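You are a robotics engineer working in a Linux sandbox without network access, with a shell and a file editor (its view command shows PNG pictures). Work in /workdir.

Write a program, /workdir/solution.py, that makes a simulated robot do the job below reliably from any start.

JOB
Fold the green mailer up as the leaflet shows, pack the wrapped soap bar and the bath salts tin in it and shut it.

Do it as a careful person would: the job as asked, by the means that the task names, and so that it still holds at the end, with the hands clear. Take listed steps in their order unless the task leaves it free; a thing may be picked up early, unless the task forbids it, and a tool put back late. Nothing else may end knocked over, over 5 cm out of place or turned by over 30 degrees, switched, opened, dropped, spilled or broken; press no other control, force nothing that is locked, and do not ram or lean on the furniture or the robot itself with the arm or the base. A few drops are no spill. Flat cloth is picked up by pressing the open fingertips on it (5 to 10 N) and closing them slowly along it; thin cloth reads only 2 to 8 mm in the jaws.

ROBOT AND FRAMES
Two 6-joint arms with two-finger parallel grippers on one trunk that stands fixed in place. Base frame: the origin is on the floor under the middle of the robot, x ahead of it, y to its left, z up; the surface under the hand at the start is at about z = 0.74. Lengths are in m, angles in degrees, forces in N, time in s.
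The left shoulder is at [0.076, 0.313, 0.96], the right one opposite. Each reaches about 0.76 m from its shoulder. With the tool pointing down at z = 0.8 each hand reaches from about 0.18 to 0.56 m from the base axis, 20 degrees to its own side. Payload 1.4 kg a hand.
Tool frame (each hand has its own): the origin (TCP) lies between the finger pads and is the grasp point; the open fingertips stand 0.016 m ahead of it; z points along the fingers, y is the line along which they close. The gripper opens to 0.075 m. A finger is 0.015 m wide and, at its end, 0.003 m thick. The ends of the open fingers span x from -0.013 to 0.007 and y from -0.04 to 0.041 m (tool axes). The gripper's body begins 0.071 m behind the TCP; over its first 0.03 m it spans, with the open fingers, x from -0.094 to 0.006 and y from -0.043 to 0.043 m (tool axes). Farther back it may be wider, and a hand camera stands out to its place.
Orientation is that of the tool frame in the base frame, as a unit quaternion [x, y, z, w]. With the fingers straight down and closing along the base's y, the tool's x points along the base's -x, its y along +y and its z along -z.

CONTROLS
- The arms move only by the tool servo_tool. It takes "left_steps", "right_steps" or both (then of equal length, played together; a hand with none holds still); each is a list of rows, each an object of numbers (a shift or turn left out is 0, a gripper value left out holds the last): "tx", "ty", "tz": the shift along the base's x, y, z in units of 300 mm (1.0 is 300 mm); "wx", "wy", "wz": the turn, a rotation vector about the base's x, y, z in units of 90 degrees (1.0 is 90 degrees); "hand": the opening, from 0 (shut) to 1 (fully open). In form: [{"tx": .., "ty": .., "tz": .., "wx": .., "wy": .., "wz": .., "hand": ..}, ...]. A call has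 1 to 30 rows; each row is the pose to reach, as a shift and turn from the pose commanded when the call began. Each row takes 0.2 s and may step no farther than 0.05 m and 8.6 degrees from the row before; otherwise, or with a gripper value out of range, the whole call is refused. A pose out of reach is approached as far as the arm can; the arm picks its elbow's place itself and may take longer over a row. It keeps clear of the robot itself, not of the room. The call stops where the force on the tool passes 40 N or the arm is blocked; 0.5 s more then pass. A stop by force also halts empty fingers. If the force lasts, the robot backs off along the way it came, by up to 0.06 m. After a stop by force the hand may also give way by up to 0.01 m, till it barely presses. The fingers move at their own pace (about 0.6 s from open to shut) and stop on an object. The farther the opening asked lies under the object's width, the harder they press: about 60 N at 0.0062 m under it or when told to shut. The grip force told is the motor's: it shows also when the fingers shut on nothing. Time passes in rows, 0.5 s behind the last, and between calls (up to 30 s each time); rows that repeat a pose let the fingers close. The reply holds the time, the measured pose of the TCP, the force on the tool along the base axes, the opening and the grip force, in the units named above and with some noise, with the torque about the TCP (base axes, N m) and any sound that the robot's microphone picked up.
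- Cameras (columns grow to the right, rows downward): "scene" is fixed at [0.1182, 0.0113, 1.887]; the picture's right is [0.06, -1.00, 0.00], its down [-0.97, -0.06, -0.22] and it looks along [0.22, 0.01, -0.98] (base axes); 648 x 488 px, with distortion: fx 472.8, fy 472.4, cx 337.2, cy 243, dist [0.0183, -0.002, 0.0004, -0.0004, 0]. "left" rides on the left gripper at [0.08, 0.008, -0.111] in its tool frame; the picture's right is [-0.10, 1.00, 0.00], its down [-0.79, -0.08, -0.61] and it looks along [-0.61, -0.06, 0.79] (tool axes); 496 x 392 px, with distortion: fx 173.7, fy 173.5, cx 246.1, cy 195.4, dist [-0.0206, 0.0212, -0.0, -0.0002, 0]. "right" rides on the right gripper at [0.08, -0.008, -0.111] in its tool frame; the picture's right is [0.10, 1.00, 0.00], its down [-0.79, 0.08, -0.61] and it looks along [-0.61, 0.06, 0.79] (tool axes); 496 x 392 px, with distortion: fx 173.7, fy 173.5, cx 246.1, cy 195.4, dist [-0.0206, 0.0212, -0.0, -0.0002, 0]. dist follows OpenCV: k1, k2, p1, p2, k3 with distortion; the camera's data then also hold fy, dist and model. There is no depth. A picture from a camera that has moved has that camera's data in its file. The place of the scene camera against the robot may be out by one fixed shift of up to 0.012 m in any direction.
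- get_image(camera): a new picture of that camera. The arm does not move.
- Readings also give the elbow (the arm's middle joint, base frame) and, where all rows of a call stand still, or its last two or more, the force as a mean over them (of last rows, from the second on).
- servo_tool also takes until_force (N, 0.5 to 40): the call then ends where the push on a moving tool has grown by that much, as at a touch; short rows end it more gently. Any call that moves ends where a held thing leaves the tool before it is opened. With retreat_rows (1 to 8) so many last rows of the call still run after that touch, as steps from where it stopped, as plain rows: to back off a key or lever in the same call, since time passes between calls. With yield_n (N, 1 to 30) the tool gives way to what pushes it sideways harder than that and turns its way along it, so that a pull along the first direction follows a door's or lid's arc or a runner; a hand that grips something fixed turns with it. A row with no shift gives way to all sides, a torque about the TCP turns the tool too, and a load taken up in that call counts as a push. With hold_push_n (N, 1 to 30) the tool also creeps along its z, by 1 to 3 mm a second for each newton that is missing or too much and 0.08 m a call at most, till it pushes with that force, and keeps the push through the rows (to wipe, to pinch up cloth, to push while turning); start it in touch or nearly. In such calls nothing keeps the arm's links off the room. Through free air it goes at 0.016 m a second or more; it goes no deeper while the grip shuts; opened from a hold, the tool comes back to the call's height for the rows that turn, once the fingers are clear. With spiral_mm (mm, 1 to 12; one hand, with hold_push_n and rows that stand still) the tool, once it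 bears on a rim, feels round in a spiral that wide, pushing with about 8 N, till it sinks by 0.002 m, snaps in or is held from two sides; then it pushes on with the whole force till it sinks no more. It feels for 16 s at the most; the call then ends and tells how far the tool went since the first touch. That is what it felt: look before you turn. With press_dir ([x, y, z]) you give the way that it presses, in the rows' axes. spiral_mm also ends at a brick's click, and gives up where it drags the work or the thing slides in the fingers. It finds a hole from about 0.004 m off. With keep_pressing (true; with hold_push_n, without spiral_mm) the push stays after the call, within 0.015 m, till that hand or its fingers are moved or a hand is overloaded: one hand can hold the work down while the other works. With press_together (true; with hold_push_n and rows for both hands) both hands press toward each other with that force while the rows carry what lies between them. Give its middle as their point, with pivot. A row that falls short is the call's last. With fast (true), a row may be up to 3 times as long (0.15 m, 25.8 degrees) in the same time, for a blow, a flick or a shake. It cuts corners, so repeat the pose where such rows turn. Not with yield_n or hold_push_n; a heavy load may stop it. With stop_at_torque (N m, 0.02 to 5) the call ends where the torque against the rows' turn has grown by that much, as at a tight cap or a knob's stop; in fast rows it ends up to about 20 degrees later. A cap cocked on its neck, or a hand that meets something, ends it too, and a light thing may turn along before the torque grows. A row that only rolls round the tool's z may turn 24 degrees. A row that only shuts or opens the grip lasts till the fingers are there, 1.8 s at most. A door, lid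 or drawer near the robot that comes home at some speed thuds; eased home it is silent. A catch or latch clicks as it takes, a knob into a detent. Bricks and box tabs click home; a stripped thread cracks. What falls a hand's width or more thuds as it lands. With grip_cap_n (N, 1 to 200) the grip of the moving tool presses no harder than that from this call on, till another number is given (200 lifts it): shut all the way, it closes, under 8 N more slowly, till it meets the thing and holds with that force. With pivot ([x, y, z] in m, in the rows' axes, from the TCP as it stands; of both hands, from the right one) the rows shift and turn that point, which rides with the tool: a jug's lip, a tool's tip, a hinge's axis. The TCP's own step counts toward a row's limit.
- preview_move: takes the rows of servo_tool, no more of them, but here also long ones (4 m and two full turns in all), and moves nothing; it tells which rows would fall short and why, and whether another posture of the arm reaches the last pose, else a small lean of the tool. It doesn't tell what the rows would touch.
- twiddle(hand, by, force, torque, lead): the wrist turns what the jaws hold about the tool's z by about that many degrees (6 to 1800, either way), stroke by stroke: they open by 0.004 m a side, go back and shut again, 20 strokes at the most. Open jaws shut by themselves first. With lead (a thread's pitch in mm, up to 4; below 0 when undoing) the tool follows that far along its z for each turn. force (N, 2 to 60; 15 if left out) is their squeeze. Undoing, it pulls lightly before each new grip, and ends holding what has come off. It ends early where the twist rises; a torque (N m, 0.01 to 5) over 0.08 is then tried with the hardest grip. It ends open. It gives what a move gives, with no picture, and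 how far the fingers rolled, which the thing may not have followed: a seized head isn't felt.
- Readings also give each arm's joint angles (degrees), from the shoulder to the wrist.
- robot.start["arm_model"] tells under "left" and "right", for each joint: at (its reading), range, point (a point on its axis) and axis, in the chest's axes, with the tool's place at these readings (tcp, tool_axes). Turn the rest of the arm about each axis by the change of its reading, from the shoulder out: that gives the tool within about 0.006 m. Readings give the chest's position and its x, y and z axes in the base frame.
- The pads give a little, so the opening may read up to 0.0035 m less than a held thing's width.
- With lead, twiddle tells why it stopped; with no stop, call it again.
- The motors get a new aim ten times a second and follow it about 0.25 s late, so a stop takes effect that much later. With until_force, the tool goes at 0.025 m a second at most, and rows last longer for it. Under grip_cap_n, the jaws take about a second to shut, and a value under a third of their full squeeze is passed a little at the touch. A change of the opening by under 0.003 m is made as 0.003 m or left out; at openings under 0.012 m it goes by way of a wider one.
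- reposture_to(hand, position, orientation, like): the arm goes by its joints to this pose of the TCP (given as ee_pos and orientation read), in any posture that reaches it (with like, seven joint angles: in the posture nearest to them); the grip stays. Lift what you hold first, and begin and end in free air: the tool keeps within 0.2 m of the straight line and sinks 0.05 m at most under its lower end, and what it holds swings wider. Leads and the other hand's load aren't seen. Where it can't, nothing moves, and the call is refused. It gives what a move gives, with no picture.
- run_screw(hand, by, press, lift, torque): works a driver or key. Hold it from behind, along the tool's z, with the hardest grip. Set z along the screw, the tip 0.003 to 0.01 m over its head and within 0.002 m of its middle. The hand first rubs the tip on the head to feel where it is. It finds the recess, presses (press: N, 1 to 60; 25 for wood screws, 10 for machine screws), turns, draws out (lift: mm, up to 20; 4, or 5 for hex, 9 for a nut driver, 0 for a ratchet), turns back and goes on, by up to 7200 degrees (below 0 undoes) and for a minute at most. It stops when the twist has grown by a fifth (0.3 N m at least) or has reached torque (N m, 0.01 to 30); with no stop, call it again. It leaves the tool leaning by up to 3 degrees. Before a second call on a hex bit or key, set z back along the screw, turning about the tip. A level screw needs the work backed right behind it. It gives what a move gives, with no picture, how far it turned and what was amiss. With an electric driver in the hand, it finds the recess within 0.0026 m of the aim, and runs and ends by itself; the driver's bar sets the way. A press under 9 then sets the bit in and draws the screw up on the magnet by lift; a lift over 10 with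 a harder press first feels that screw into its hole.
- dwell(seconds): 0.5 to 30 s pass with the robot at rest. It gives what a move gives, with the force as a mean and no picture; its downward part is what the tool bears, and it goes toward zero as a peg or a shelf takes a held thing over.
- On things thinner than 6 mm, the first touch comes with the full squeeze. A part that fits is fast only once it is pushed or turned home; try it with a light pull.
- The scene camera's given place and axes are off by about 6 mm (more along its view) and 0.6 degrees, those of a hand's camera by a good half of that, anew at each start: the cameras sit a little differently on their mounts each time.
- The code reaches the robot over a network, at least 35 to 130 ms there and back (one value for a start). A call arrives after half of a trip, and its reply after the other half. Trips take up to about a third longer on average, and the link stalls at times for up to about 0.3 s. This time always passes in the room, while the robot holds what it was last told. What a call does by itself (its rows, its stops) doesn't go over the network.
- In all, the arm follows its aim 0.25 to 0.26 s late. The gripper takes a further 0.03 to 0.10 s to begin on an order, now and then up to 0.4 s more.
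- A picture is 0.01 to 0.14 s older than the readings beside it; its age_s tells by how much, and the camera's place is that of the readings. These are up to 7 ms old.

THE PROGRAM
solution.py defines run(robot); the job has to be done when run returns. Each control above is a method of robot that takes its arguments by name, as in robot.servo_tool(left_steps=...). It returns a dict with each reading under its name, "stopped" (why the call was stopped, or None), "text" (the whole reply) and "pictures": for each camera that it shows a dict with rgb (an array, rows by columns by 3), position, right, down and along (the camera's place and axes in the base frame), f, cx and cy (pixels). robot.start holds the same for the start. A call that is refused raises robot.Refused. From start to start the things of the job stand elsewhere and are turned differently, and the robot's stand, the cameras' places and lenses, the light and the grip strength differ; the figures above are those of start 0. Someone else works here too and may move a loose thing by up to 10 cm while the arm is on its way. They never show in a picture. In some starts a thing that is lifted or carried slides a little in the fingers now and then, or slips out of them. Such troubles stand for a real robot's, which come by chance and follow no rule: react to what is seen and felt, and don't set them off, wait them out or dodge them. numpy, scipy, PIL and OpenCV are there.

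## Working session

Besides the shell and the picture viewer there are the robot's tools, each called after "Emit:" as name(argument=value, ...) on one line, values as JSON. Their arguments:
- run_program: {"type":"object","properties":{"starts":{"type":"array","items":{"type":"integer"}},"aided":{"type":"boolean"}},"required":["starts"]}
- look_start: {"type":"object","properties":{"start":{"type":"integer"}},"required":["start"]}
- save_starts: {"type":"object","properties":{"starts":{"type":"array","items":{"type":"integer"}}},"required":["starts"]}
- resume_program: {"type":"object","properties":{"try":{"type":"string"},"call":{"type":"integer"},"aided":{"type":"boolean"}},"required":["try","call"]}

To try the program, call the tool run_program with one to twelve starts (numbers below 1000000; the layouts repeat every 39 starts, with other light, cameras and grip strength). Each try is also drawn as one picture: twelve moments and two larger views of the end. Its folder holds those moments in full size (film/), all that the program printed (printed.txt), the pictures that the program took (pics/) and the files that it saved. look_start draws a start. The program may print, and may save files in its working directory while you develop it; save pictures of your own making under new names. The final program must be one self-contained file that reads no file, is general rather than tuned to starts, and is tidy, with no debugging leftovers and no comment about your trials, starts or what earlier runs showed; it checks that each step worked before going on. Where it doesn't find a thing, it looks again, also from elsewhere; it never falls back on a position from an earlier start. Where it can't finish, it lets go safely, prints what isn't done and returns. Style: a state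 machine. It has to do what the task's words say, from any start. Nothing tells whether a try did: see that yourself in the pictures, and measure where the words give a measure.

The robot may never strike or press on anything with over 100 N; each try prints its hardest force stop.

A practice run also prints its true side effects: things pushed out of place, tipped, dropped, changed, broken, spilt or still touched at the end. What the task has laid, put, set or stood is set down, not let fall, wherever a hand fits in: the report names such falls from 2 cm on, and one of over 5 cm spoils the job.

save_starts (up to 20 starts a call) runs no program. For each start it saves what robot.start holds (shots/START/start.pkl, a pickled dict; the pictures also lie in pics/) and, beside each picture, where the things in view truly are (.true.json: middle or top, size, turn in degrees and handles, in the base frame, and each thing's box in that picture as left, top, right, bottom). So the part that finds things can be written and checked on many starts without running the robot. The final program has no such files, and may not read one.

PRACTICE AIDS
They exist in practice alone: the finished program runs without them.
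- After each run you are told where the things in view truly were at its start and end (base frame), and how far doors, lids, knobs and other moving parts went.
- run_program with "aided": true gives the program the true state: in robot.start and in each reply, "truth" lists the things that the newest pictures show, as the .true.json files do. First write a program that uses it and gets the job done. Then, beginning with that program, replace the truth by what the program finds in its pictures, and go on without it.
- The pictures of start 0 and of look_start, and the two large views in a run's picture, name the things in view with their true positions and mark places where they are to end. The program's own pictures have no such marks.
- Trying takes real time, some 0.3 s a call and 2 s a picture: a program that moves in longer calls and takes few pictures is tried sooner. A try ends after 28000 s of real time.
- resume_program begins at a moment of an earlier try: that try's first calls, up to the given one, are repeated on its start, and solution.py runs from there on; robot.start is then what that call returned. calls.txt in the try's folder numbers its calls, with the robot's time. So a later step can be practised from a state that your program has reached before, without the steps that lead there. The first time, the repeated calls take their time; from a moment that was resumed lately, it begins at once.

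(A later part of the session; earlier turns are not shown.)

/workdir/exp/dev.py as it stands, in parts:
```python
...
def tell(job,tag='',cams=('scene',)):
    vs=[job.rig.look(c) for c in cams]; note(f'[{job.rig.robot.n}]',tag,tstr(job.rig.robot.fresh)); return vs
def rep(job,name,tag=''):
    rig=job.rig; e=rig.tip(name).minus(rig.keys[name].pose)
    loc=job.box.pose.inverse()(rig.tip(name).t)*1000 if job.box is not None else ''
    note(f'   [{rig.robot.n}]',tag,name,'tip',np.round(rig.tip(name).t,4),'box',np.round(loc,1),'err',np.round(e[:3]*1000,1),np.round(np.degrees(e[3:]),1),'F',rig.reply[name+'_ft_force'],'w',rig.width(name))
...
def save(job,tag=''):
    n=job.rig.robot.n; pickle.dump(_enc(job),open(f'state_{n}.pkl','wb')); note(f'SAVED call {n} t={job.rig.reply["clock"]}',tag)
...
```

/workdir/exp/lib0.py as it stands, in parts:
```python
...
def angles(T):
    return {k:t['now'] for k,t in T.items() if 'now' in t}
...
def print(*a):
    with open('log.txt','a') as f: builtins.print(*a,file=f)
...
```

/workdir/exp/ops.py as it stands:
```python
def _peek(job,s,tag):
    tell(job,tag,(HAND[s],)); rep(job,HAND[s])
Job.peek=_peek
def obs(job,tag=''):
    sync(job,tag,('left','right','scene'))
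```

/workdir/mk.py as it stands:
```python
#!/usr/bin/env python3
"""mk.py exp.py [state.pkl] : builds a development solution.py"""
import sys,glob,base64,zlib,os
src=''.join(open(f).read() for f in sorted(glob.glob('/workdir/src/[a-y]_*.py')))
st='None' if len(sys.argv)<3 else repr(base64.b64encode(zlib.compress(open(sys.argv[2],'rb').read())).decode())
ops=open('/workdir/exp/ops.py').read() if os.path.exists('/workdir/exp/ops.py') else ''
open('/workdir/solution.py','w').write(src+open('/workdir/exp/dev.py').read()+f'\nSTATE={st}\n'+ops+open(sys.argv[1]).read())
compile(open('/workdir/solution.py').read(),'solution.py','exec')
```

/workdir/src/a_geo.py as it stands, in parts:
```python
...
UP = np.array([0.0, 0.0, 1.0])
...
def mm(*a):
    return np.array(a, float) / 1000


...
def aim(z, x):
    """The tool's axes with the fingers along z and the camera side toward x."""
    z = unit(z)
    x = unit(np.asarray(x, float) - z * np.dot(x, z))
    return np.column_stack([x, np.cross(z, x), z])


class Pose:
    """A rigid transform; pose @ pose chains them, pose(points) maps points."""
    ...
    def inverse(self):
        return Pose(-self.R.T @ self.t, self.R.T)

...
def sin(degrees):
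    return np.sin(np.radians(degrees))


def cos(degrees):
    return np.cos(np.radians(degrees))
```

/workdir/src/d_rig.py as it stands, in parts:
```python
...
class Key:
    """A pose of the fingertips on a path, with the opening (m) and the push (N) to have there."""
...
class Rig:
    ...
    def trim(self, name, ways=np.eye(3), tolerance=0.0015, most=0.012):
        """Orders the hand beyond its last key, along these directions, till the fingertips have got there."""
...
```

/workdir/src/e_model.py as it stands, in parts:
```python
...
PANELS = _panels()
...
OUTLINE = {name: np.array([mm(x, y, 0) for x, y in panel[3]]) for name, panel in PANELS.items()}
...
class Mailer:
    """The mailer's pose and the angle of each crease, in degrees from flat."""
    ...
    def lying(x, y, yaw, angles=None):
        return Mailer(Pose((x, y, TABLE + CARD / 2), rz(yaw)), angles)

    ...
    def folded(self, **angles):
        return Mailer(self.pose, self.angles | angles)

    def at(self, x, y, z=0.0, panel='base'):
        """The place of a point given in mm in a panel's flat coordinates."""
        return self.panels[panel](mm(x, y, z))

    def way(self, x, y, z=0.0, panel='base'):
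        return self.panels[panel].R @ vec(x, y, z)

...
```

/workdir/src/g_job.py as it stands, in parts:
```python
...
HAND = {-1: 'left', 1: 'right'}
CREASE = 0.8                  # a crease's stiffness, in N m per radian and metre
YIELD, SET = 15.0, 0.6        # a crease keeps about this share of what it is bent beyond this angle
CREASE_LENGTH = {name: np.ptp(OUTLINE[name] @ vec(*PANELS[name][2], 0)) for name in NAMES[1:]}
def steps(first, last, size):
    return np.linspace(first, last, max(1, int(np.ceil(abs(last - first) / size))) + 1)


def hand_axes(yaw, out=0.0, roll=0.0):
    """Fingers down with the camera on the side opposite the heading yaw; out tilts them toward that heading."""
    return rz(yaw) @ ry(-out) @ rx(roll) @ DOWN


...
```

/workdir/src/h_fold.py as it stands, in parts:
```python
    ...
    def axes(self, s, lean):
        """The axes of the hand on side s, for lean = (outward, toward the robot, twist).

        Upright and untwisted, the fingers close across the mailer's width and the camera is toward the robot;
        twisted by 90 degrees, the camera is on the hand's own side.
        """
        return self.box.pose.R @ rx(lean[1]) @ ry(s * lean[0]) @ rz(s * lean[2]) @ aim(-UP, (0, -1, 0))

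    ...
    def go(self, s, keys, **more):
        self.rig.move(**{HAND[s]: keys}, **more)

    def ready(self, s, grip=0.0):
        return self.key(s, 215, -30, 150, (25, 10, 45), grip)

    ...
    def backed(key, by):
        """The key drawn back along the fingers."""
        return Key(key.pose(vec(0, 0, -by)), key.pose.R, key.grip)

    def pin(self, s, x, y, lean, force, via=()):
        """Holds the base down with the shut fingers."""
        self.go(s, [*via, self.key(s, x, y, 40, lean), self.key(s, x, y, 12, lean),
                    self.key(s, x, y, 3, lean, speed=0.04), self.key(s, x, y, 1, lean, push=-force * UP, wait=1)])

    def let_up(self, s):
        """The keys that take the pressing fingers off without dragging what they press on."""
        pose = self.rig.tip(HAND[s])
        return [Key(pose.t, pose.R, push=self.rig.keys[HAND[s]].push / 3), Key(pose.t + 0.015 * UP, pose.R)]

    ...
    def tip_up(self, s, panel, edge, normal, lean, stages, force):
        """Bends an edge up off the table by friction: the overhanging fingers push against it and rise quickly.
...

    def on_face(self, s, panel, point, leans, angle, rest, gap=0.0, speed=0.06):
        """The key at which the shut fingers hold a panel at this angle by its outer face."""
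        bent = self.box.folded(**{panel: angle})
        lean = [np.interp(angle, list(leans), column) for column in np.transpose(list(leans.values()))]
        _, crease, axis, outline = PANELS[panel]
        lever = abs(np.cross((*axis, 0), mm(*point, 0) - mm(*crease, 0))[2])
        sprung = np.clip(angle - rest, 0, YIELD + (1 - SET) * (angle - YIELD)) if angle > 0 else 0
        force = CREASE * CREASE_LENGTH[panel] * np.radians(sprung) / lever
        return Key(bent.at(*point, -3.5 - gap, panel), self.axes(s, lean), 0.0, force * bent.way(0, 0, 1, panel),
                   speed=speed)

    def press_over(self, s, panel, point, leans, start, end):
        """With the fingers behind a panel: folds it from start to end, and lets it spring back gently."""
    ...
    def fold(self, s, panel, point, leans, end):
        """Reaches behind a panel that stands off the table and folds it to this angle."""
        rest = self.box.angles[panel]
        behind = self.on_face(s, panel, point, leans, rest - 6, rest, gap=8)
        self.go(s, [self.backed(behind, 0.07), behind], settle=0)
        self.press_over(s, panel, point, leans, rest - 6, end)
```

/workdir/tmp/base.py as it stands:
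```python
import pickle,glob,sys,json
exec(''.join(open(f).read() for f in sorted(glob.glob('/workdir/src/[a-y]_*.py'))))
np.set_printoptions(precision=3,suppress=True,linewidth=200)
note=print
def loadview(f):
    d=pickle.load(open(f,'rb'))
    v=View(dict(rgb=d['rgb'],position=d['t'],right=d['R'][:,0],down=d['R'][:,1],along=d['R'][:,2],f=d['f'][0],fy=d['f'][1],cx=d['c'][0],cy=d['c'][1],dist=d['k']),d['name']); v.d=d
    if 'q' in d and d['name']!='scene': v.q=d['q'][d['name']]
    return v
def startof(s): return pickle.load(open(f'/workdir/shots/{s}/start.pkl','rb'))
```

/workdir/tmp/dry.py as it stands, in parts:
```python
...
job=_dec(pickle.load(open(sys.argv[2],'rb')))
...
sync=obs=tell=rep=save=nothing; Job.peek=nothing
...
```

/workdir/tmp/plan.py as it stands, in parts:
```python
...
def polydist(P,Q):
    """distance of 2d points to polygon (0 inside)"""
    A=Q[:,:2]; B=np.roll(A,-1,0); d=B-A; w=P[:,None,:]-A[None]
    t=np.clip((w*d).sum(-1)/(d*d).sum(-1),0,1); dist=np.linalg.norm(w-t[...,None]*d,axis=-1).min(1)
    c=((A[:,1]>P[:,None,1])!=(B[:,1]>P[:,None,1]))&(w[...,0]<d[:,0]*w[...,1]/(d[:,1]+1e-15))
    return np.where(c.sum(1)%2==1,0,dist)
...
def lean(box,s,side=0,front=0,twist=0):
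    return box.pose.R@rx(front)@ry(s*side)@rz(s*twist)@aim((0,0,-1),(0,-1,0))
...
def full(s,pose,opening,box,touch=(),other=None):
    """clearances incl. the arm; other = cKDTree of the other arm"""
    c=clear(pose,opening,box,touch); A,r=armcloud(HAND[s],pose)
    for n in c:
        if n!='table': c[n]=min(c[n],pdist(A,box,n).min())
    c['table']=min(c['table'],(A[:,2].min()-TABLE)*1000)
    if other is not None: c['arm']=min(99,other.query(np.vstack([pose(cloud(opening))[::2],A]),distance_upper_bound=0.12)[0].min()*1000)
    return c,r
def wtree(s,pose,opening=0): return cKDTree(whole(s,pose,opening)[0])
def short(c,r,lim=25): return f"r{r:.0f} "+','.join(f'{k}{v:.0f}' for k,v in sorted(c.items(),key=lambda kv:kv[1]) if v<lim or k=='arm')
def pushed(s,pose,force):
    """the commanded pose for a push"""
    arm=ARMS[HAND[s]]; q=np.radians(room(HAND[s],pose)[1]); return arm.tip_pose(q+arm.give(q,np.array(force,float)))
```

Emit:
resume_program(try="055_start8", call=76, aided=true)

```text
start 8: the program ran to its end; ended at 130 s after 20 calls; force stops 0; side effects: pillow box is still touched; picture: runs/056_start8/film.png
truly, at the start (base frame, m): green mailer middle [0.437, -0.01, 0.741], turned -93.0 degrees; wrapped soap bar middle [0.572, 0.149, 0.749], turned -123.0 degrees; green mailer inside top [0.441, -0.011, 0.742], turned -93.0 degrees; bath salts tin middle [0.582, -0.338, 0.749], turned 94.0 degrees; green mailer left inner wall middle [0.447, 0.178, 0.741], turned to 0.0 degrees (shut 90.0, open 0.0); green mailer left wall top middle [0.445, 0.145, 0.741], turned to 0.0 degrees (shut 90.0, open 0.0); green mailer right inner wall middle [0.428, -0.198, 0.741], turned to 0.0 degrees (shut 90.0, open 0.0); green mailer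 left front ear middle [0.358, 0.107, 0.741], turned to -0.0 degrees (shut 90.0, open 0.0); green mailer left outer wall middle [0.443, 0.111, 0.741], turned to -0.0 degrees (shut 90.0, open 0.0); green mailer right wall top middle [0.43, -0.165, 0.741], turned to 0.0 degrees (shut 90.0, open 0.0)
truly, at the end (base frame, m): green mailer middle [0.369, 0.006, 0.741], turned -92.0 degrees; wrapped soap bar middle [0.558, 0.168, 0.749], turned -155.0 degrees; green mailer inside top [0.373, 0.005, 0.742], turned -92.0 degrees; bath salts tin middle [0.582, -0.338, 0.749], turned 94.0 degrees; green mailer front wall middle [0.284, 0.009, 0.749], turned to 15.2 degrees (shut 90.0, open 0.0); green mailer right lid wing middle [0.483, -0.104, 0.842], turned to 10.9 degrees (shut 90.0, open 0.0); green mailer back wall middle [0.44, 0.003, 0.768], turned to 61.3 degrees (shut 90.0, open 0.0); green mailer right front ear middle [0.28, -0.104, 0.749], turned to -0.0 degrees (shut 90.0, open 0.0); green mailer left front ear middle [0.289, 0.122, 0.749], turned to -0.0 degrees (shut 90.0, open 0.0); green mailer right outer wall middle [0.364, -0.116, 0.741], turned to 0.1 degrees (shut 90.0, open 0.0); green mailer left outer wall middle [0.374, 0.128, 0.741], turned to 0.0 degrees (shut 90.0, open 0.0); green mailer right back ear middle [0.435, -0.11, 0.766], turned to -1.3 degrees (shut 90.0, open 0.0); green mailer right wall top middle [0.363, -0.15, 0.741], turned to -0.1 degrees (shut 90.0, open 0.0); green mailer left back ear middle [0.444, 0.116, 0.766], turned to -1.3 degrees (shut 90.0, open 0.0); green mailer left wall top middle [0.375, 0.161, 0.741], turned to -0.0 degrees (shut 90.0, open 0.0); green mailer right inner wall middle [0.361, -0.182, 0.741],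 turned to -0.1 degrees (shut 90.0, open 0.0)
truly, parts that move: green mailer left inner wall turns from 90 (shut) to 0 (open) degrees: 0 at the start, 0 to 0 on the way, -0 at the end; green mailer left wall top turns from 90 (shut) to 0 (open) degrees: 0 at the start, 0 to 0 on the way, -0 at the end; green mailer right inner wall turns from 90 (shut) to 0 (open) degrees: 0 at the start, -0.1 to 0 on the way, -0.1 at the end; green mailer left front ear turns from 90 (shut) to 0 (open) degrees: -0 at the start, -0 to -0 on the way, -0 at the end; green mailer left outer wall turns from 90 (shut) to 0 (open) degrees: -0 at the start, -0 to -0 on the way, 0 at the end; green mailer right wall top turns from 90 (shut) to 0 (open) degrees: 0 at the start, -0.1 to 0 on the way, -0.1 at the end; green mailer front wall turns from 90 (shut) to 0 (open) degrees: 15.2 at the start, 15.2 to 15.2 on the way, 15.2 at the end; green mailer right front ear turns from 90 (shut) to 0 (open) degrees: -0 at the start, -0 to -0 on the way, -0 at the end
```

```bash
cd /workdir && ./lg && ./last 4 0.6 '*' 12
```

```text
== /workdir/runs/056_start8
[77]  M [0.368, 0.005, 0.741] yaw -93.0 tilt 0 front=15 lid=23 wingR=0
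[79] fork M [0.368, 0.005, 0.741] yaw -93.0 tilt 0 front=15 lid=23 wingR=0
   [79]  right tip [ 0.5334 -0.1205  0.7617] box [106.3 176.7  20.7] err [ 1.5 -2.5 -0.6] [-0.7 -0.2 -0. ] F [-0.7, -0.5, 2.5] w 0.0464
[83] gripped M [0.368, 0.005, 0.741] yaw -93.0 tilt 0 front=15 back=3 lid=34 wingR=29
   [83]  right tip [ 0.5156 -0.1055  0.782 ] box [ 92.6 158.   41. ] err [-3.8  0.1 -5.6] [-0.1  0.8  0. ] F [2.7, 0.2, -0.3] w 0.0012
SAVED call 83 t=118.5 
[86] 55 M [0.368, 0.005, 0.741] yaw -93.0 tilt 0 front=15 back=54 lid=35 wingR=25
   [86]  right tip [ 0.4429 -0.1005  0.8497] box [ 92.5  85.1 108.7] err [-1.8  0.4 -2.1] [0.5 1.  0.4] F [3.9, 0.0, -2.9] w 0.0012
[89] 150 M [0.368, 0.005, 0.741] yaw -93.0 tilt 0 front=15 back=138 lid=-45 earBR=-1 wingR=21
   [89]  right tip [ 0.3592 -0.0954  0.8408] box [93.2  1.3 99.8] err [ 2.9 -0.2  8.8] [ 1.2 -2.4  0.6] F [-1.1, -6.6, 7.8] w 0.0012
SAVED call 89 t=124.8 
[92] 80 M [0.369, 0.006, 0.741] yaw -92.0 tilt 0 front=15 back=75 lid=-14 earBR=-1 wingR=10 earBL=-1
   [92]  right tip [ 0.4563 -0.1027  0.8498] box [ 93.9  98.7 108.8] err [ 2.2 -0.2 -4.4] [-0.5 -1.1 -0.1] F [-4.6, 0.5, -0.6] w 0.0012
[96] free M [0.369, 0.006, 0.741] yaw -92.0 tilt 0 front=15 back=61 earBR=-1 wingR=11 earBL=-1
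SAVED call 96 t=129.7 
SAVED call 96 t=129.7 end
```

View /workdir/tmp/m.png

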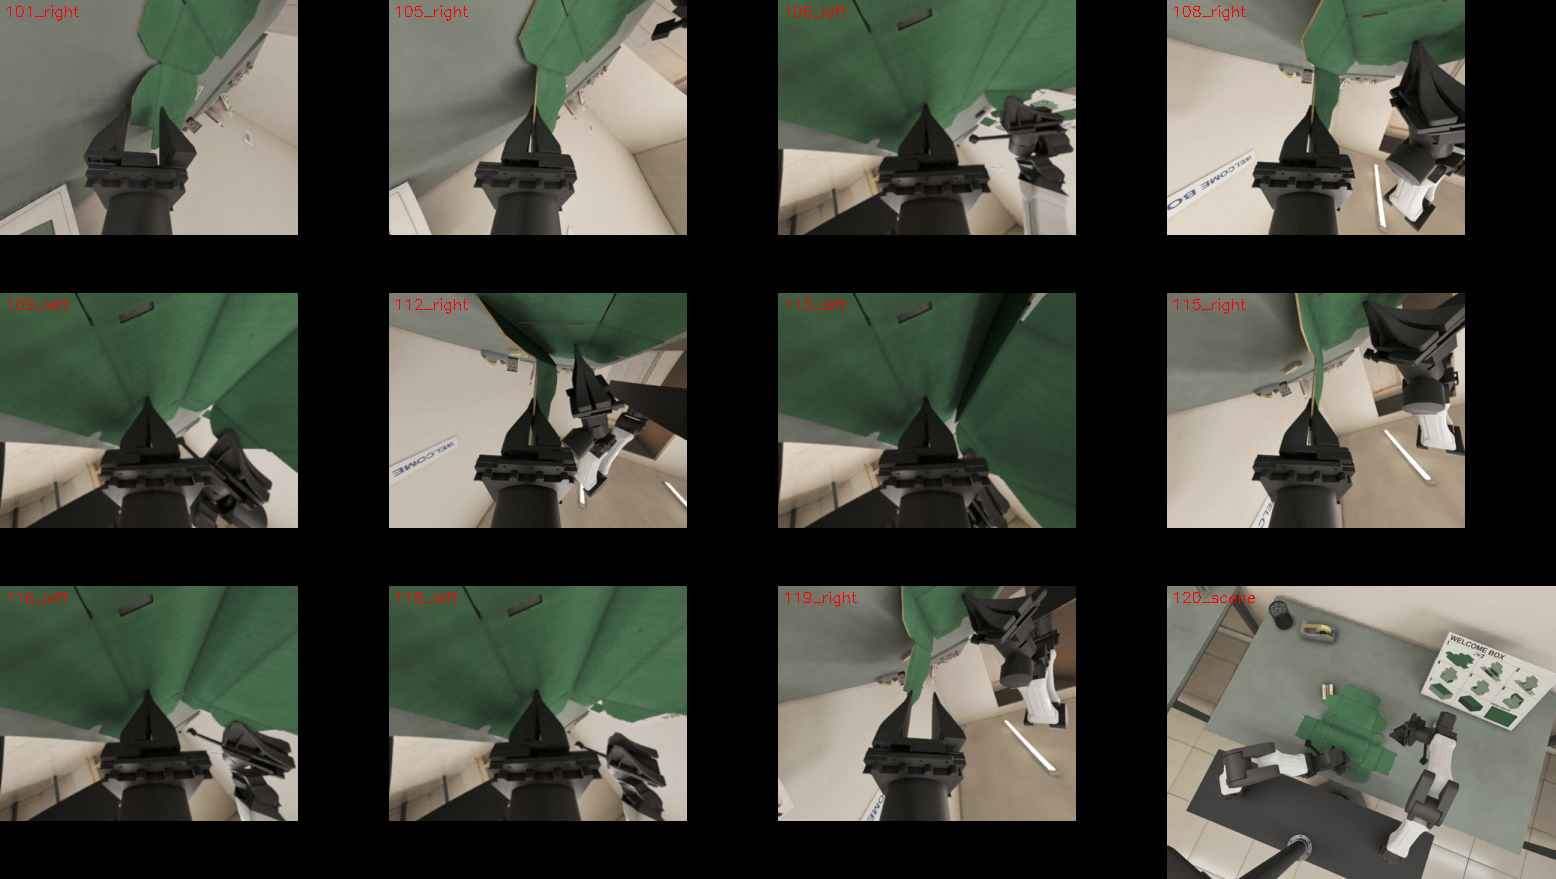

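```bash
cd /workdir && cat > exp/e42.py <<'E'
def main(job):
    rig=job.rig; s=1; b=job.box; l0=b.angles['lid']; W='wingR'; gam=-18
    def G(back,lid,wing,grip,F=0.0,low=0,out=0,**k):
        m=b.folded(back=back,lid=lid,**{W:wing})
        R=aim(m.way(-s*cos(gam),sin(gam),0,W),m.way(0,-1,0,W))
        return Key(m.at(s*(94+out*cos(gam)),178-out*sin(gam),-low,W),R,grip,F*m.way(0,0,1,'back'),**k)
    job.go(s,[G(160,-68,22,0.0,3.5)],speed=0.08); rig.trim('right',b.folded(back=160).way(0,0,1,'back')[None]); tell(job,'160',('right','left')); rep(job,'right'); save(job)
    job.go(s,[G(a,-68+(160-a)*0.62,np.interp(a,[80,160],[0,22]),0.0,np.interp(a,[80,160],[0,2])) for a in steps(150,80,10)],speed=0.08); tell(job,'80',('right','left')); rep(job,'right')
    job.go(s,[G(80,-18,0,0.03,wait=3),G(80,-18,5,0.03,out=70)]); obs(job,'free'); save(job)
    job.box=job.box.folded(back=80,lid=-15) if 'DRY' in globals() else job.box
    job.go(s,[job.key(s,220,60,150,(50,0,20)),job.ready(s)])
    job.pin(-s,-12,14,(30,4,90),16,job.let_up(-s)); obs(job,'pinned C'); save(job)
    X=45; N=3.0
    rest=job.box.angles['front']; b=job.box
    leans={10:(14,4,90),40:(18,12,90),90:(24,20,90),130:(28,25,90)}
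    def ln(a): return [np.interp(a,list(leans),c) for c in np.transpose(list(leans.values()))]
    def key(a,gap,push=0,down=0,lift=0.0,speed=0.04,**k):
        bent=b.folded(front=a); p=bent.at(s*X,-117.6,0,'front')+b.way(0,-1,0)*gap/1000+(lift-0.008)*UP
        return Key(p,job.axes(s,ln(a)),0.0,push*b.way(0,1,0)-down*UP,speed=speed,**k)
    job.go(s,[key(rest,10,lift=0.07,speed=None),key(rest,10,lift=0.02,speed=0.08),key(rest,10),key(rest,10,0,1),key(rest,2,N,1),key(rest,2,N,0)]); rep(job,'right','in')
    job.go(s,[key(a,2,N) for a in steps(rest,40,5)]+[key(a,2,np.interp(a,[40,60],[N,2])) for a in steps(44,60,5)]); job.peek(s,'60'); save(job)
    job.go(s,[job.on_face(s,'front',(s*X,-106),leans,a,rest) for a in (70,80,90)]); job.peek(s,'90')
    job.press_over(s,'front',(s*X,-106),leans,90,152)
    obs(job,'front'); save(job)
E
python3 tmp/dry.py exp/e42.py runs/056_start8/state_89.pkl; ./mk.py exp/e42.py runs/056_start8/state_89.pkl
```

```text
main:7 r rows 1 room 12@0  
main:8 r rows 8 room 13@7  
main:9 r rows 7 room 13@1  
main:11 r rows 13 room 18@0  
pin:738 l rows 11 room 40@0  
main:20 r rows 18 room 7@10 arm 11@17 !!! 
main:21 r rows 11 room 15@1 arm 11@10 !!! 
main:22 r rows 4 room 32@0 arm 7@2 !!! 
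press_over:783 r rows 9 room 34@5 arm 1@8 !!! 
press_over:787 r rows 14 room 28@11 arm 1@0 !!! 
time 27
```

Emit:
resume_program(try="056_start8", call=89, aided=true)

```text
start 8: the program ran to its end; ended at 160 s after 32 calls; force stops 0; side effects: pillow box is still touched; picture: runs/057_start8/film.png
truly, at the start (base frame, m): green mailer middle [0.437, -0.01, 0.741], turned -93.0 degrees; wrapped soap bar middle [0.572, 0.149, 0.749], turned -123.0 degrees; green mailer inside top [0.441, -0.011, 0.742], turned -93.0 degrees; bath salts tin middle [0.582, -0.338, 0.749], turned 94.0 degrees; green mailer left inner wall middle [0.447, 0.178, 0.741], turned to 0.0 degrees (shut 90.0, open 0.0); green mailer left wall top middle [0.445, 0.145, 0.741], turned to 0.0 degrees (shut 90.0, open 0.0); green mailer right inner wall middle [0.428, -0.198, 0.741], turned to 0.0 degrees (shut 90.0, open 0.0); green mailer left front ear middle [0.358, 0.107, 0.741], turned to -0.0 degrees (shut 90.0, open 0.0); green mailer left outer wall middle [0.443, 0.111, 0.741], turned to -0.0 degrees (shut 90.0, open 0.0); green mailer right wall top middle [0.43, -0.165, 0.741], turned to 0.0 degrees (shut 90.0, open 0.0)
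truly, at the end (base frame, m): green mailer middle [0.372, 0.01, 0.741], turned -91.0 degrees; wrapped soap bar middle [0.558, 0.168, 0.749], turned -155.0 degrees; green mailer inside top [0.376, 0.009, 0.742], turned -91.0 degrees; bath salts tin middle [0.582, -0.338, 0.749], turned 94.0 degrees; green mailer back wall middle [0.432, 0.008, 0.772], turned to 80.8 degrees (shut 90.0, open 0.0); green mailer front wall middle [0.312, 0.011, 0.771], turned to 84.1 degrees (shut 90.0, open 0.0); green mailer right front ear middle [0.305, -0.102, 0.77], turned to -9.9 degrees (shut 90.0, open 0.0); green mailer lid middle [0.468, 0.007, 0.848], turned to -24.4 degrees (shut 90.0, open 0.0); green mailer right outer wall middle [0.368, -0.112, 0.741], turned to 0.2 degrees (shut 90.0, open 0.0); green mailer right back ear middle [0.44, -0.103, 0.768], turned to -25.8 degrees (shut 90.0, open 0.0); green mailer left back ear middle [0.446, 0.118, 0.768], turned to -25.8 degrees (shut 90.0, open 0.0); green mailer left outer wall middle [0.375, 0.132, 0.741], turned to 0.0 degrees (shut 90.0, open 0.0); green mailer left front ear middle [0.311, 0.124, 0.77], turned to -9.9 degrees (shut 90.0, open 0.0); green mailer right wall top middle [0.367, -0.146, 0.741], turned to -0.1 degrees (shut 90.0, open 0.0); green mailer left wall top middle [0.376, 0.165, 0.741], turned to -0.0 degrees (shut 90.0, open 0.0); green mailer right lid wing middle [0.463, -0.098, 0.851], turned to 9.0 degrees (shut 90.0, open 0.0)
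truly, parts that move: green mailer left inner wall turns from 90 (shut) to 0 (open) degrees: 0 at the start, 0 to 0 on the way, 0 at the end; green mailer left wall top turns from 90 (shut) to 0 (open) degrees: 0 at the start, 0 to 0 on the way, -0 at the end; green mailer right inner wall turns from 90 (shut) to 0 (open) degrees: 0 at the start, -0.1 to 0 on the way, -0.1 at the end; green mailer left front ear turns from 90 (shut) to 0 (open) degrees: -0 at the start, -26.3 to -0 on the way, -9.9 at the end; green mailer left outer wall turns from 90 (shut) to 0 (open) degrees: -0 at the start, -0 to -0 on the way, 0 at the end; green mailer right wall top turns from 90 (shut) to 0 (open) degrees: 0 at the start, -0.1 to 0 on the way, -0.1 at the end; green mailer front wall turns from 90 (shut) to 0 (open) degrees: 15.2 at the start, 15.2 to 148.9 on the way, 84.1 at the end; green mailer right lid wing turns from 90 (shut) to 0 (open) degrees: 0.5 at the start, 0.5 to 29.3 on the way, 9 at the end
```

```bash
cd /workdir && ./lg && ./last 4 0.6 '*' 8
```

```text
== /workdir/runs/057_start8
[95] 160 M [0.368, 0.005, 0.741] yaw -93.0 tilt 0 front=15 back=156 lid=-61 earBR=-49 wingR=20 wingL=1
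   [95]  right tip [ 0.3478 -0.0938  0.8254] box [ 92.3 -10.2  84.4] err [ 2.6  0.7 14.7] [ 1.9 -3.   1.2] F [-4.0, -8.5, 11.1] w 0.0012
SAVED call 95 t=128.9 
[98] 80 M [0.37, 0.006, 0.741] yaw -92.0 tilt 0 front=15 back=82 lid=-20 earBR=-26 wingR=1 earBL=-27
   [98]  right tip [ 0.4501 -0.1022  0.8502] box [ 93.8  92.4 109.2] err [-2.9  0.4 -4.6] [-0.   0.9 -0.2] F [-6.2, 4.4, -0.9] w 0.0012
[102] free M [0.37, 0.006, 0.741] yaw -92.0 tilt 0 front=15 back=81 lid=-24 earBR=-26 wingR=9 earBL=-27
SAVED call 102 t=134.0 
[107] pinned C M [0.367, 0.008, 0.741] yaw -92.0 tilt 0 front=15 back=81 lid=-24 earBR=-26 wingR=9 earBL=-27 wingL=1
SAVED call 107 t=141.1 
   [108] in right tip [ 0.2411 -0.0413  0.7482] box [  48.8 -119.7    7.2] err [-2.5 -3.7 -0.9] [-0.8  0.2 -0.1] F [-6.6, -1.1, 1.1] w 0.0
[110] 60 M [0.367, 0.008, 0.741] yaw -92.0 tilt 0 front=55 back=81 lid=-24 earBR=-26 wingR=9 earBL=-27
   [110]  right tip [ 0.265  -0.043   0.7826] box [ 49.1 -95.7  41.6] err [-7.1 -3.8 -3.8] [-1.   1.6  0.3] F [-1.8, 3.1, 0.0] w 0.0
SAVED call 110 t=148.9 
[112] 90 M [0.367, 0.008, 0.741] yaw -92.0 tilt 0 front=88 back=81 lid=-24 earBR=-26 wingR=9 earBL=-27
   [112]  right tip [ 0.2984 -0.0429  0.7886] box [ 47.2 -62.4  47.6] err [-3.  -2.  -2.4] [-0.6  0.5 -0.1] F [-0.8, 4.2, -1.9] w 0.0
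[117] pressed front 152 M [0.371, 0.01, 0.741] yaw -91.0 tilt 0 front=149 back=81 lid=-24 earFR=-26 earBR=-26 wingR=9 earFL=-26 earBL=-26
   [117]  right tip [ 0.3465 -0.0392  0.7693] box [ 40.8 -14.6  28.3] err [-6.   4.6 11.5] [ 1.  -0.8  1.2] F [-18.8, -11.1, 22.5] w 0.0
[121] front M [0.372, 0.01, 0.741] yaw -91.0 tilt 0 front=84 back=81 lid=-24 earFR=-10 earBR=-26 wingR=9 earFL=-10 earBL=-26 wingL=1
SAVED call 121 t=159.8 
SAVED call 121 t=159.8 end
```

View /workdir/tmp/m.png

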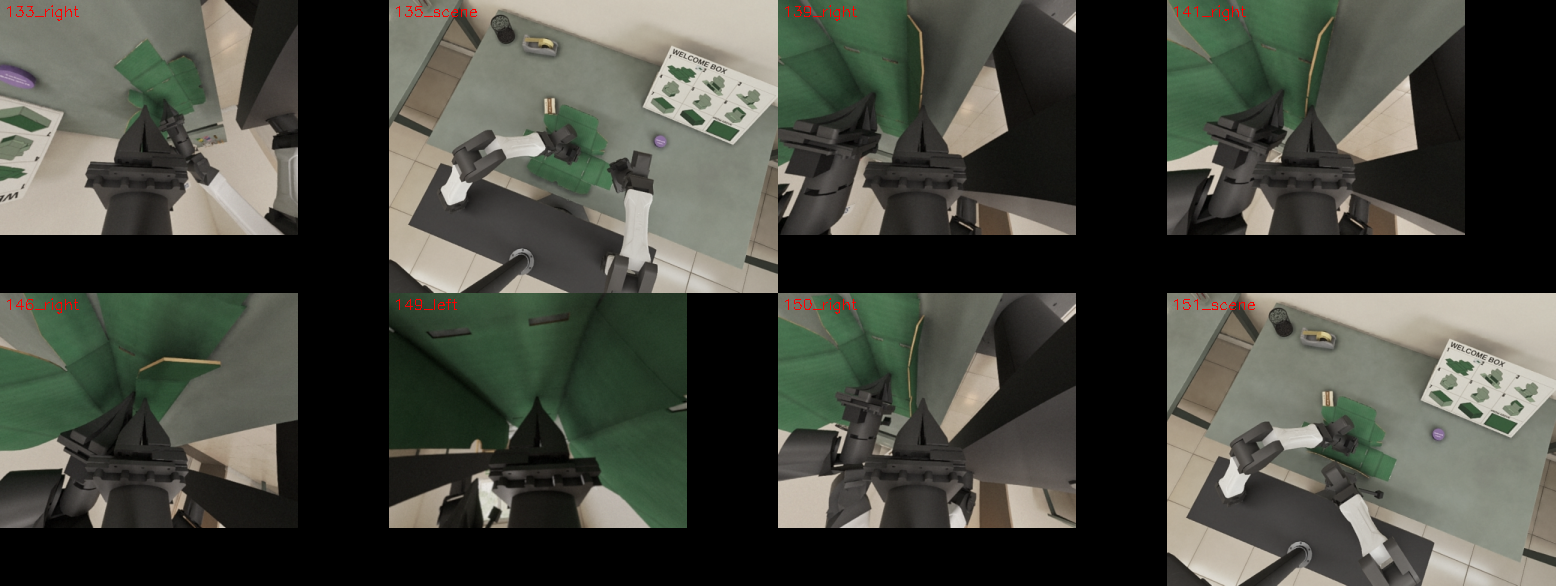

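```bash
cd /workdir && cat > exp/e43.py <<'E'
def main(job):
    rig=job.rig; s=1; sync(job)
    job.go(s,[job.ready(s)])
    job.pin(-s,48,0,(15,2,90),16,job.let_up(-s)); obs(job,'pinned D'); save(job)
    job.fold(s,'earFR',(126,-92),{0:(42,6,80),150:(30,0,80)},155); obs(job,'earF'); save(job)
    if 'DRY' in globals(): job.box=job.box.folded(earFR=85)
    job.go(s,[job.key(s,220,60,110,(55,0,20))])
    job.fold(s,'earBR',(126,90),{0:(65,-5,0),145:(30,50,0)},155); obs(job,'earB'); save(job)
E
python3 tmp/dry.py exp/e43.py runs/057_start8/state_121.pkl
```

```text
main:3 r rows 7 room 39@0  
pin:738 l rows 10 room 55@4  
fold:793 r rows 12 room 23@10  earFR6@11
press_over:783 r rows 23 room 24@0 arm 28@22 !!! earFR7@1
press_over:787 r rows 14 room 41@10 arm 28@0 !!! 
main:7 r rows 10 room 33@9  
fold:793 r rows 10 room 22@7  earBR2@9
press_over:783 r rows 25 room 22@4 arm 52@24 wingR4@12 earBR7@0
press_over:787 r rows 14 room 29@1 arm 52@0 wingR4@10
time 32
```

```bash
cd /workdir && ./mk.py exp/e43.py runs/057_start8/state_121.pkl
```

```text
(no output)
```

Emit:
resume_program(try="057_start8", call=121, aided=true)

```text
start 8: the program ran to its end; ended at 196 s after 24 calls; force stops 0; side effects: pillow box is still touched; picture: runs/058_start8/film.png
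truly, at the start (base frame, m): green mailer middle [0.437, -0.01, 0.741], turned -93.0 degrees; wrapped soap bar middle [0.572, 0.149, 0.749], turned -123.0 degrees; green mailer inside top [0.441, -0.011, 0.742], turned -93.0 degrees; bath salts tin middle [0.582, -0.338, 0.749], turned 94.0 degrees; green mailer left inner wall middle [0.447, 0.178, 0.741], turned to 0.0 degrees (shut 90.0, open 0.0); green mailer left wall top middle [0.445, 0.145, 0.741], turned to 0.0 degrees (shut 90.0, open 0.0); green mailer right inner wall middle [0.428, -0.198, 0.741], turned to 0.0 degrees (shut 90.0, open 0.0); green mailer left front ear middle [0.358, 0.107, 0.741], turned to -0.0 degrees (shut 90.0, open 0.0); green mailer left outer wall middle [0.443, 0.111, 0.741], turned to -0.0 degrees (shut 90.0, open 0.0); green mailer right wall top middle [0.43, -0.165, 0.741], turned to 0.0 degrees (shut 90.0, open 0.0)
truly, at the end (base frame, m): green mailer middle [0.372, 0.01, 0.741], turned -91.0 degrees; wrapped soap bar middle [0.558, 0.168, 0.749], turned -155.0 degrees; green mailer inside top [0.376, 0.01, 0.742], turned -91.0 degrees; bath salts tin middle [0.582, -0.338, 0.749], turned 94.0 degrees; green mailer left outer wall middle [0.373, 0.132, 0.741], turned to 0.7 degrees (shut 90.0, open 0.0); green mailer front wall middle [0.312, 0.011, 0.771], turned to 84.2 degrees (shut 90.0, open 0.0); green mailer back wall middle [0.433, 0.01, 0.772], turned to 80.8 degrees (shut 90.0, open 0.0); green mailer left front ear middle [0.31, 0.124, 0.77], turned to -9.9 degrees (shut 90.0, open 0.0); green mailer right inner wall middle [0.369, -0.178, 0.742], turned to -0.0 degrees (shut 90.0, open 0.0); green mailer left back ear middle [0.444, 0.12, 0.768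], turned to -25.8 degrees (shut 90.0, open 0.0); green mailer right wall top middle [0.37, -0.145, 0.741], turned to 1.2 degrees (shut 90.0, open 0.0); green mailer left wall top middle [0.373, 0.166, 0.742], turned to 0.0 degrees (shut 90.0, open 0.0); green mailer right back ear middle [0.407, -0.081, 0.774], turned to 83.4 degrees (shut 90.0, open 0.0); green mailer right outer wall middle [0.37, -0.111, 0.741], turned to 0.1 degrees (shut 90.0, open 0.0); green mailer right lid wing middle [0.465, -0.096, 0.85], turned to 9.0 degrees (shut 90.0, open 0.0); green mailer right front ear middle [0.312, -0.102, 0.77], turned to 0.8 degrees (shut 90.0, open 0.0)
truly, parts that move: green mailer left inner wall turns from 90 (shut) to 0 (open) degrees: 0 at the start, 0 to 0 on the way, -0 at the end; green mailer left wall top turns from 90 (shut) to 0 (open) degrees: 0 at the start, 0 to 0 on the way, 0 at the end; green mailer right inner wall turns from 90 (shut) to 0 (open) degrees: 0 at the start, -0.1 to 0 on the way, -0 at the end; green mailer left front ear turns from 90 (shut) to 0 (open) degrees: -0 at the start, -26.3 to -0 on the way, -9.9 at the end; green mailer left outer wall turns from 90 (shut) to 0 (open) degrees: -0 at the start, -0 to 0.7 on the way, 0.7 at the end; green mailer right wall top turns from 90 (shut) to 0 (open) degrees: 0 at the start, -0.1 to 2 on the way, 1.2 at the end; green mailer right lid wing turns from 90 (shut) to 0 (open) degrees: 20.9 at the start, 0.6 to 20.9 on the way, 9 at the end; green mailer front wall turns from 90 (shut) to 0 (open) degrees: 15.2 at the start, 15.2 to 148.9 on the way, 84.2 at the end
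```

```bash
cd /workdir && ./lg && ./last 4 0.6 '*' 8
```

```text
== /workdir/runs/058_start8
[122]  M [0.372, 0.01, 0.741] yaw -91.0 tilt 0 front=84 back=81 lid=-24 earFR=-10 earBR=-26 wingR=9 earFL=-10 earBL=-26 wingL=1
[127] pinned D M [0.37, 0.01, 0.741] yaw -91.0 tilt 0 front=84 back=81 lid=-25 earFR=-10 earFL=-10 earBL=-26 wingL=1
SAVED call 127 t=165.8 
[133] pressed earFR 155 M [0.371, 0.011, 0.742] yaw -91.0 tilt 1 front=109 back=82 outerR=-2 topR=2 earFR=11 earBR=-26 outerL=1 earFL=-10 earBL=-26
   [133]  right tip [ 0.3153 -0.0562  0.7766] box [ 60.6 -48.9  35.6] err [-18.9   1.   -3.2] [-0.1  3.5  0.8] F [-4.6, 0.8, -1.8] w 0.0
[137] earF M [0.372, 0.01, 0.741] yaw -91.0 tilt 0 front=84 back=81 topR=1 earFR=1 wingR=9 outerL=1 earFL=-10 earBL=-26
SAVED call 137 t=181.0 
[141] pressed earBR 155 M [0.372, 0.01, 0.741] yaw -91.0 tilt 0 front=84 back=81 lid=-26 topR=1 earFR=1 earBR=159 wingR=9 outerL=1 earFL=-10 earBL=-26
   [141]  right tip [ 0.4107 -0.0561  0.7791] box [57.3 44.1 38.1] err [ 1.5 -1.5  1.5] [ 0.1 -0.3 -0.1] F [-2.3, -2.6, 4.0] w 0.0
[145] earB M [0.372, 0.01, 0.741] yaw -91.0 tilt 0 front=84 back=81 topR=1 earFR=1 earBR=83 wingR=9 outerL=1 earFL=-10 earBL=-26
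SAVED call 145 t=196.2 
SAVED call 145 t=196.2 end
```

View /workdir/tmp/m.png

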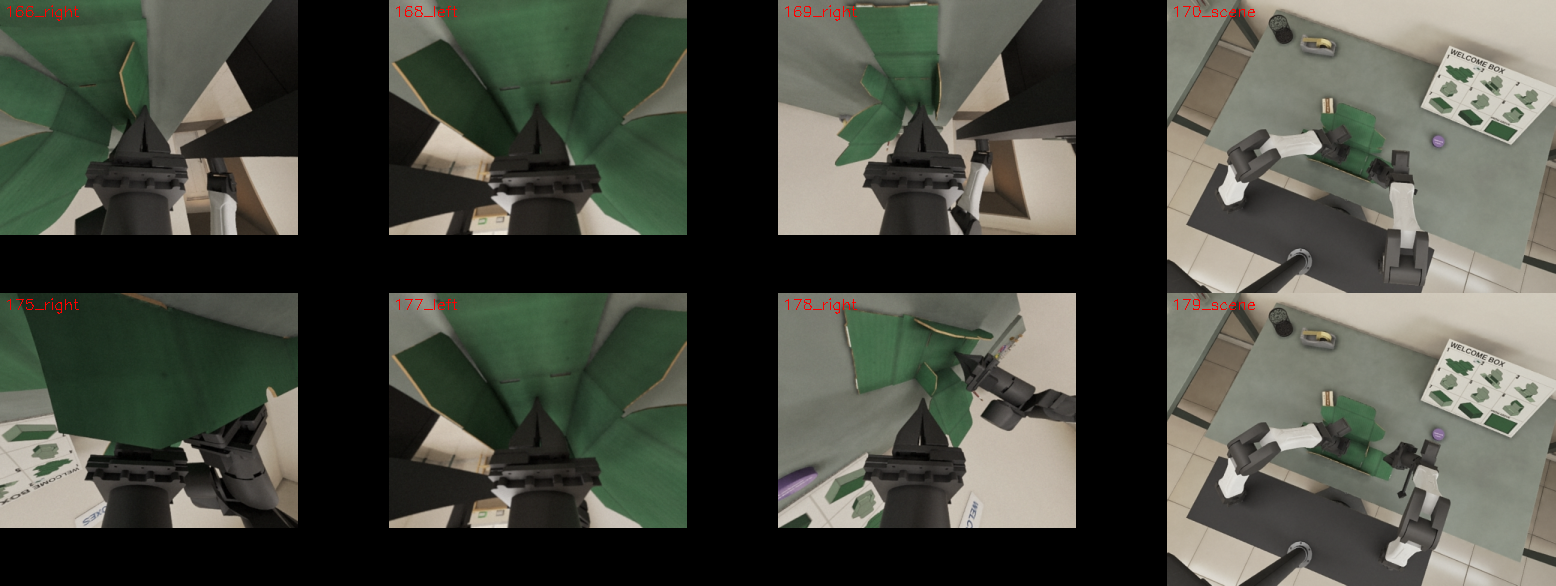

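```bash
cd /workdir && cat >> tmp/plan.py <<'E'
def finecloud(opening=0.0):
    P=[]; g=opening*500
    for z in np.arange(0,73,1.0):
        x0=np.interp(z,[0,20,40,52,62,72],[-7,-26,-47,-64,-94,-94]); th=np.interp(z,[0,20,40,55,72],[2.5,8,15,24,24])
        for s in (-1,1):
            P+=[(x,s*(g+th),-z) for x in np.linspace(x0,6,max(3,int((6-x0)/1.5)))]
            P+=[(x,s*(g+y),-z) for y in np.linspace(0,th,max(2,int(th/2))) for x in (x0,6)]
    return np.array(P)/1000
FC=finecloud()
def contact(pose,box,panel,side=1,C=FC):
    """first contact of the hand coming from the panel's outer (side=1) face: flat x,y, and by how far it leads the tip's middle"""
    L=box.panels[panel].inverse()(pose(C)); ins=polydist(L[:,:2],OUTLINE[panel])==0
    if not ins.any(): return None
    L=L[ins]*1000; i=(side*L[:,2]).argmax(); t=box.panels[panel].inverse()(pose.t)*1000
    return np.round([L[i,0],L[i,1],side*(L[i,2]-t[2])]).astype(int).tolist()
E
cat > tmp/p1.py <<'E'
exec(open('/workdir/tmp/plan.py').read())
b=Mailer.lying(0.365,0,-90,dict(front=84,back=81,lid=-24,earBR=-26,earFL=-10,earBL=-26)); s=1
other=wtree(-1,pushed(-1,Pose(b.at(-48,0,1),lean(b,-1,15,2,90)),(0,0,-16)))
def show(pn,tab):
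  for a in (-10,15,40,65,90,120,155):
    v=[np.interp(a,list(tab),c) for c in np.transpose(list(tab.values()))]
    m=b.folded(**{pn:a}); p=Pose(m.at(v[3],v[4],-3.5,pn),lean(b,s,*v[:3]))
    c,r=full(s,p,0,m,(pn,),other); c.pop(pn); print(a,np.round(v),contact(p,m,pn),short(c,r))
  print()
show('earFR',{0:(42,6,80,126,-92),150:(30,0,80,126,-92)})
show('earFR',{0:(25,25,80,131,-72),60:(45,18,80,131,-75),150:(30,0,80,128,-92)})
show('earFR',{0:(20,25,90,131,-72),60:(35,15,120,131,-75),150:(25,-5,120,128,-92)})
show('earBR',{0:(65,-5,0,126,90),145:(30,50,0,126,90)})
E
python3 tmp/p1.py
```

```text
-10 [ 42.   6.  80. 126. -92.] [138, -101, 9] r14 arm99
15 [ 41.   5.  80. 126. -92.] [123, -110, 9] r16 arm99
40 [ 39.   4.  80. 126. -92.] [127, -108, 10] r19 arm99
65 [ 37.   3.  80. 126. -92.] [130, -105, 8] r21 arm85
90 [ 35.   2.  80. 126. -92.] [125, -109, 8] r24 arm67
120 [ 32.   1.  80. 126. -92.] [129, -106, 8] r25 front23,arm44
155 [ 30.   0.  80. 126. -92.] [133, -104, 4] r26 front8,arm26

-10 [ 25.  25.  80. 131. -72.] [139, -101, 4] r8 front22,arm83
15 [ 30.  23.  80. 131. -73.] [120, -112, 7] r9 front23,arm89
40 [ 38.  20.  80. 131. -74.] [129, -107, 8] r11 front23,arm96
65 [ 44.  17.  80. 131. -76.] [134, -103, 6] r14 arm95
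90 [ 40.  12.  80. 130. -81.] [124, -109, 7] r18 arm71
120 [ 35.   6.  80. 129. -86.] [131, -104, 8] r23 front20,arm48
155 [ 30.   0.  80. 128. -92.] [135, -103, 4] r26 front9,arm24

-10 [ 20.  25.  90. 131. -72.] [139, -81, 4] r9 front19,arm72
15 [ 24.  22.  98. 131. -73.] [125, -76, 2] r10 front16,arm76
40 [ 30.  18. 110. 131. -74.] [126, -78, 3] r11 front17,arm81
65 [ 34.  14. 120. 131. -76.] [114, -113, 6] r13 front14,arm79
90 [ 32.   8. 120. 130. -81.] [123, -110, 12] r18 front9,arm58
120 [ 28.   2. 120. 129. -86.] [117, -113, 14] r23 front14,arm38
155 [ 25.  -5. 120. 128. -92.] [130, -106, 11] r27 front5,arm16

-10 [ 65.  -5.   0. 126.  90.] [139, 101, 9] r23 table13,arm99
15 [ 61.   1.   0. 126.  90.] [126, 91, 6] r26 arm99
40 [ 55.  10.   0. 126.  90.] [129, 90, 6] r31 wingR15,arm99
65 [ 49.  20.   0. 126.  90.] [131, 89, 4] r24 wingR8,arm99
90 [ 43.  29.   0. 126.  90.] [132, 88, 2] r20 wingR13,arm88
120 [ 36.  41.   0. 126.  90.] [124, 96, 3] r16 arm69
155 [ 30.  50.   0. 126.  90.] [122, 95, 3] r16 back13,lid16,earFR19,wingR19,arm56
```

```bash
cd /workdir && python3 - <<'E'
import re
p='src/h_fold.py'; s=open(p).read()
i=s.index("    def on_face(")
s=s[:i]+'''    def on_face(self, s, panel, plan, angle, rest, gap=0.0, speed=0.06):
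        """The key at which the shut fingers hold a panel at this angle by its outer face.

        plan gives, for some angles, the hand's lean and the point of the panel that the fingertips bear on.
        """
        bent = self.box.folded(**{panel: angle})
        *lean, x, y = between(plan, angle)
        _, crease, axis, outline = PANELS[panel]
        lever = abs(np.cross((*axis, 0), mm(s * x, y, 0) - mm(*crease, 0))[2])
        sprung = np.clip(angle - rest, 0, YIELD + (1 - SET) * (angle - YIELD)) if angle > 0 else 0
        force = CREASE * CREASE_LENGTH[panel] * np.radians(sprung) / lever
        return Key(bent.at(s * x, y, -3.5 - gap, panel), self.axes(s, lean), 0.0, force * bent.way(0, 0, 1, panel),
                   speed=speed)

    def press_over(self, s, panel, plan, start, end):
        """With the fingers behind a panel: folds it from start to end, and lets it spring back gently."""
        rest, sprung_to = self.box.angles[panel], SET * (end - YIELD) - 22
        self.go(s, [self.on_face(s, panel, plan, a, rest) for a in steps(start, end, 8)])
        self.rig.trim(HAND[s], self.box.folded(**{panel: end}).way(0, 0, 1, panel)[None])
        self.peek(s, f'pressed {panel} {end}')
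        back = [self.on_face(s, panel, plan, a, sprung_to + 22, speed=0.09) for a in steps(end, sprung_to, 10)]
        self.go(s, [*back, self.backed(back[-1], 0.07)])

    def fold(self, s, panel, plan, end):
        """Reaches behind a panel that stands off the table and folds it to this angle."""
        rest = self.box.angles[panel]
        behind = self.on_face(s, panel, plan, rest - 6, rest, gap=8)
        self.go(s, [self.backed(behind, 0.07), behind], settle=0)
        self.press_over(s, panel, plan, rest - 6, end)
'''
open(p,'w').write(s)
p='src/g_job.py'; s=open(p).read()
s=s.replace('''def hand_axes(''','''def between(table, at):
    """The row of a table of rows by number, interpolated."""
    return [np.interp(at, list(table), column) for column in np.transpose(list(table.values()))]


def hand_axes(''')
open(p,'w').write(s)
E
cat > exp/e44.py <<'E'
EARF={0:(20,25,90,131,-72),35:(25,22,90,131,-73),80:(38,12,85,130,-82),150:(36,0,80,127,-92)}
EARB={0:(65,-5,0,126,90),145:(30,50,0,126,90)}
def main(job):
    rig=job.rig; s=1; sync(job)
    job.go(s,[job.key(s,220,20,130,(35,10,45)),job.ready(s)])
    job.fold(s,'earFR',EARF,157); obs(job,'earF'); save(job)
    if 'DRY' in globals(): job.box=job.box.folded(earFR=85)
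    job.go(s,[job.key(s,215,-30,110,(0,10,0))])
    for i in range(1 if 'DRY' in globals() else 4):
        job.tip_up(s,'innerR',(217,-30),(1,0),(-20,10,0),[dict(topR=a/2,innerR=a/2) for a in (20,35,50)],5); obs(job,'flap up')
        if job.box.angles['innerR']+job.box.angles['topR']>9: break
    save(job)
E
python3 tmp/dry.py exp/e44.py runs/058_start8/state_145.pkl; ./mk.py exp/e44.py runs/058_start8/state_145.pkl
```

```text
main:5 r rows 9 room 39@0  
fold:801 r rows 14 room 14@8  
press_over:791 r rows 22 room 19@0 arm 36@21 earFR-1@5 front5@21
press_over:795 r rows 14 room 29@12 arm 36@0 front5@0
main:8 r rows 14 room 30@0  
tip_up:768 r rows 10 room 37@2  
tip_up:770 r rows 4 room 37@0  
tip_up:771 r rows 11 room 37@10  
time 26
```

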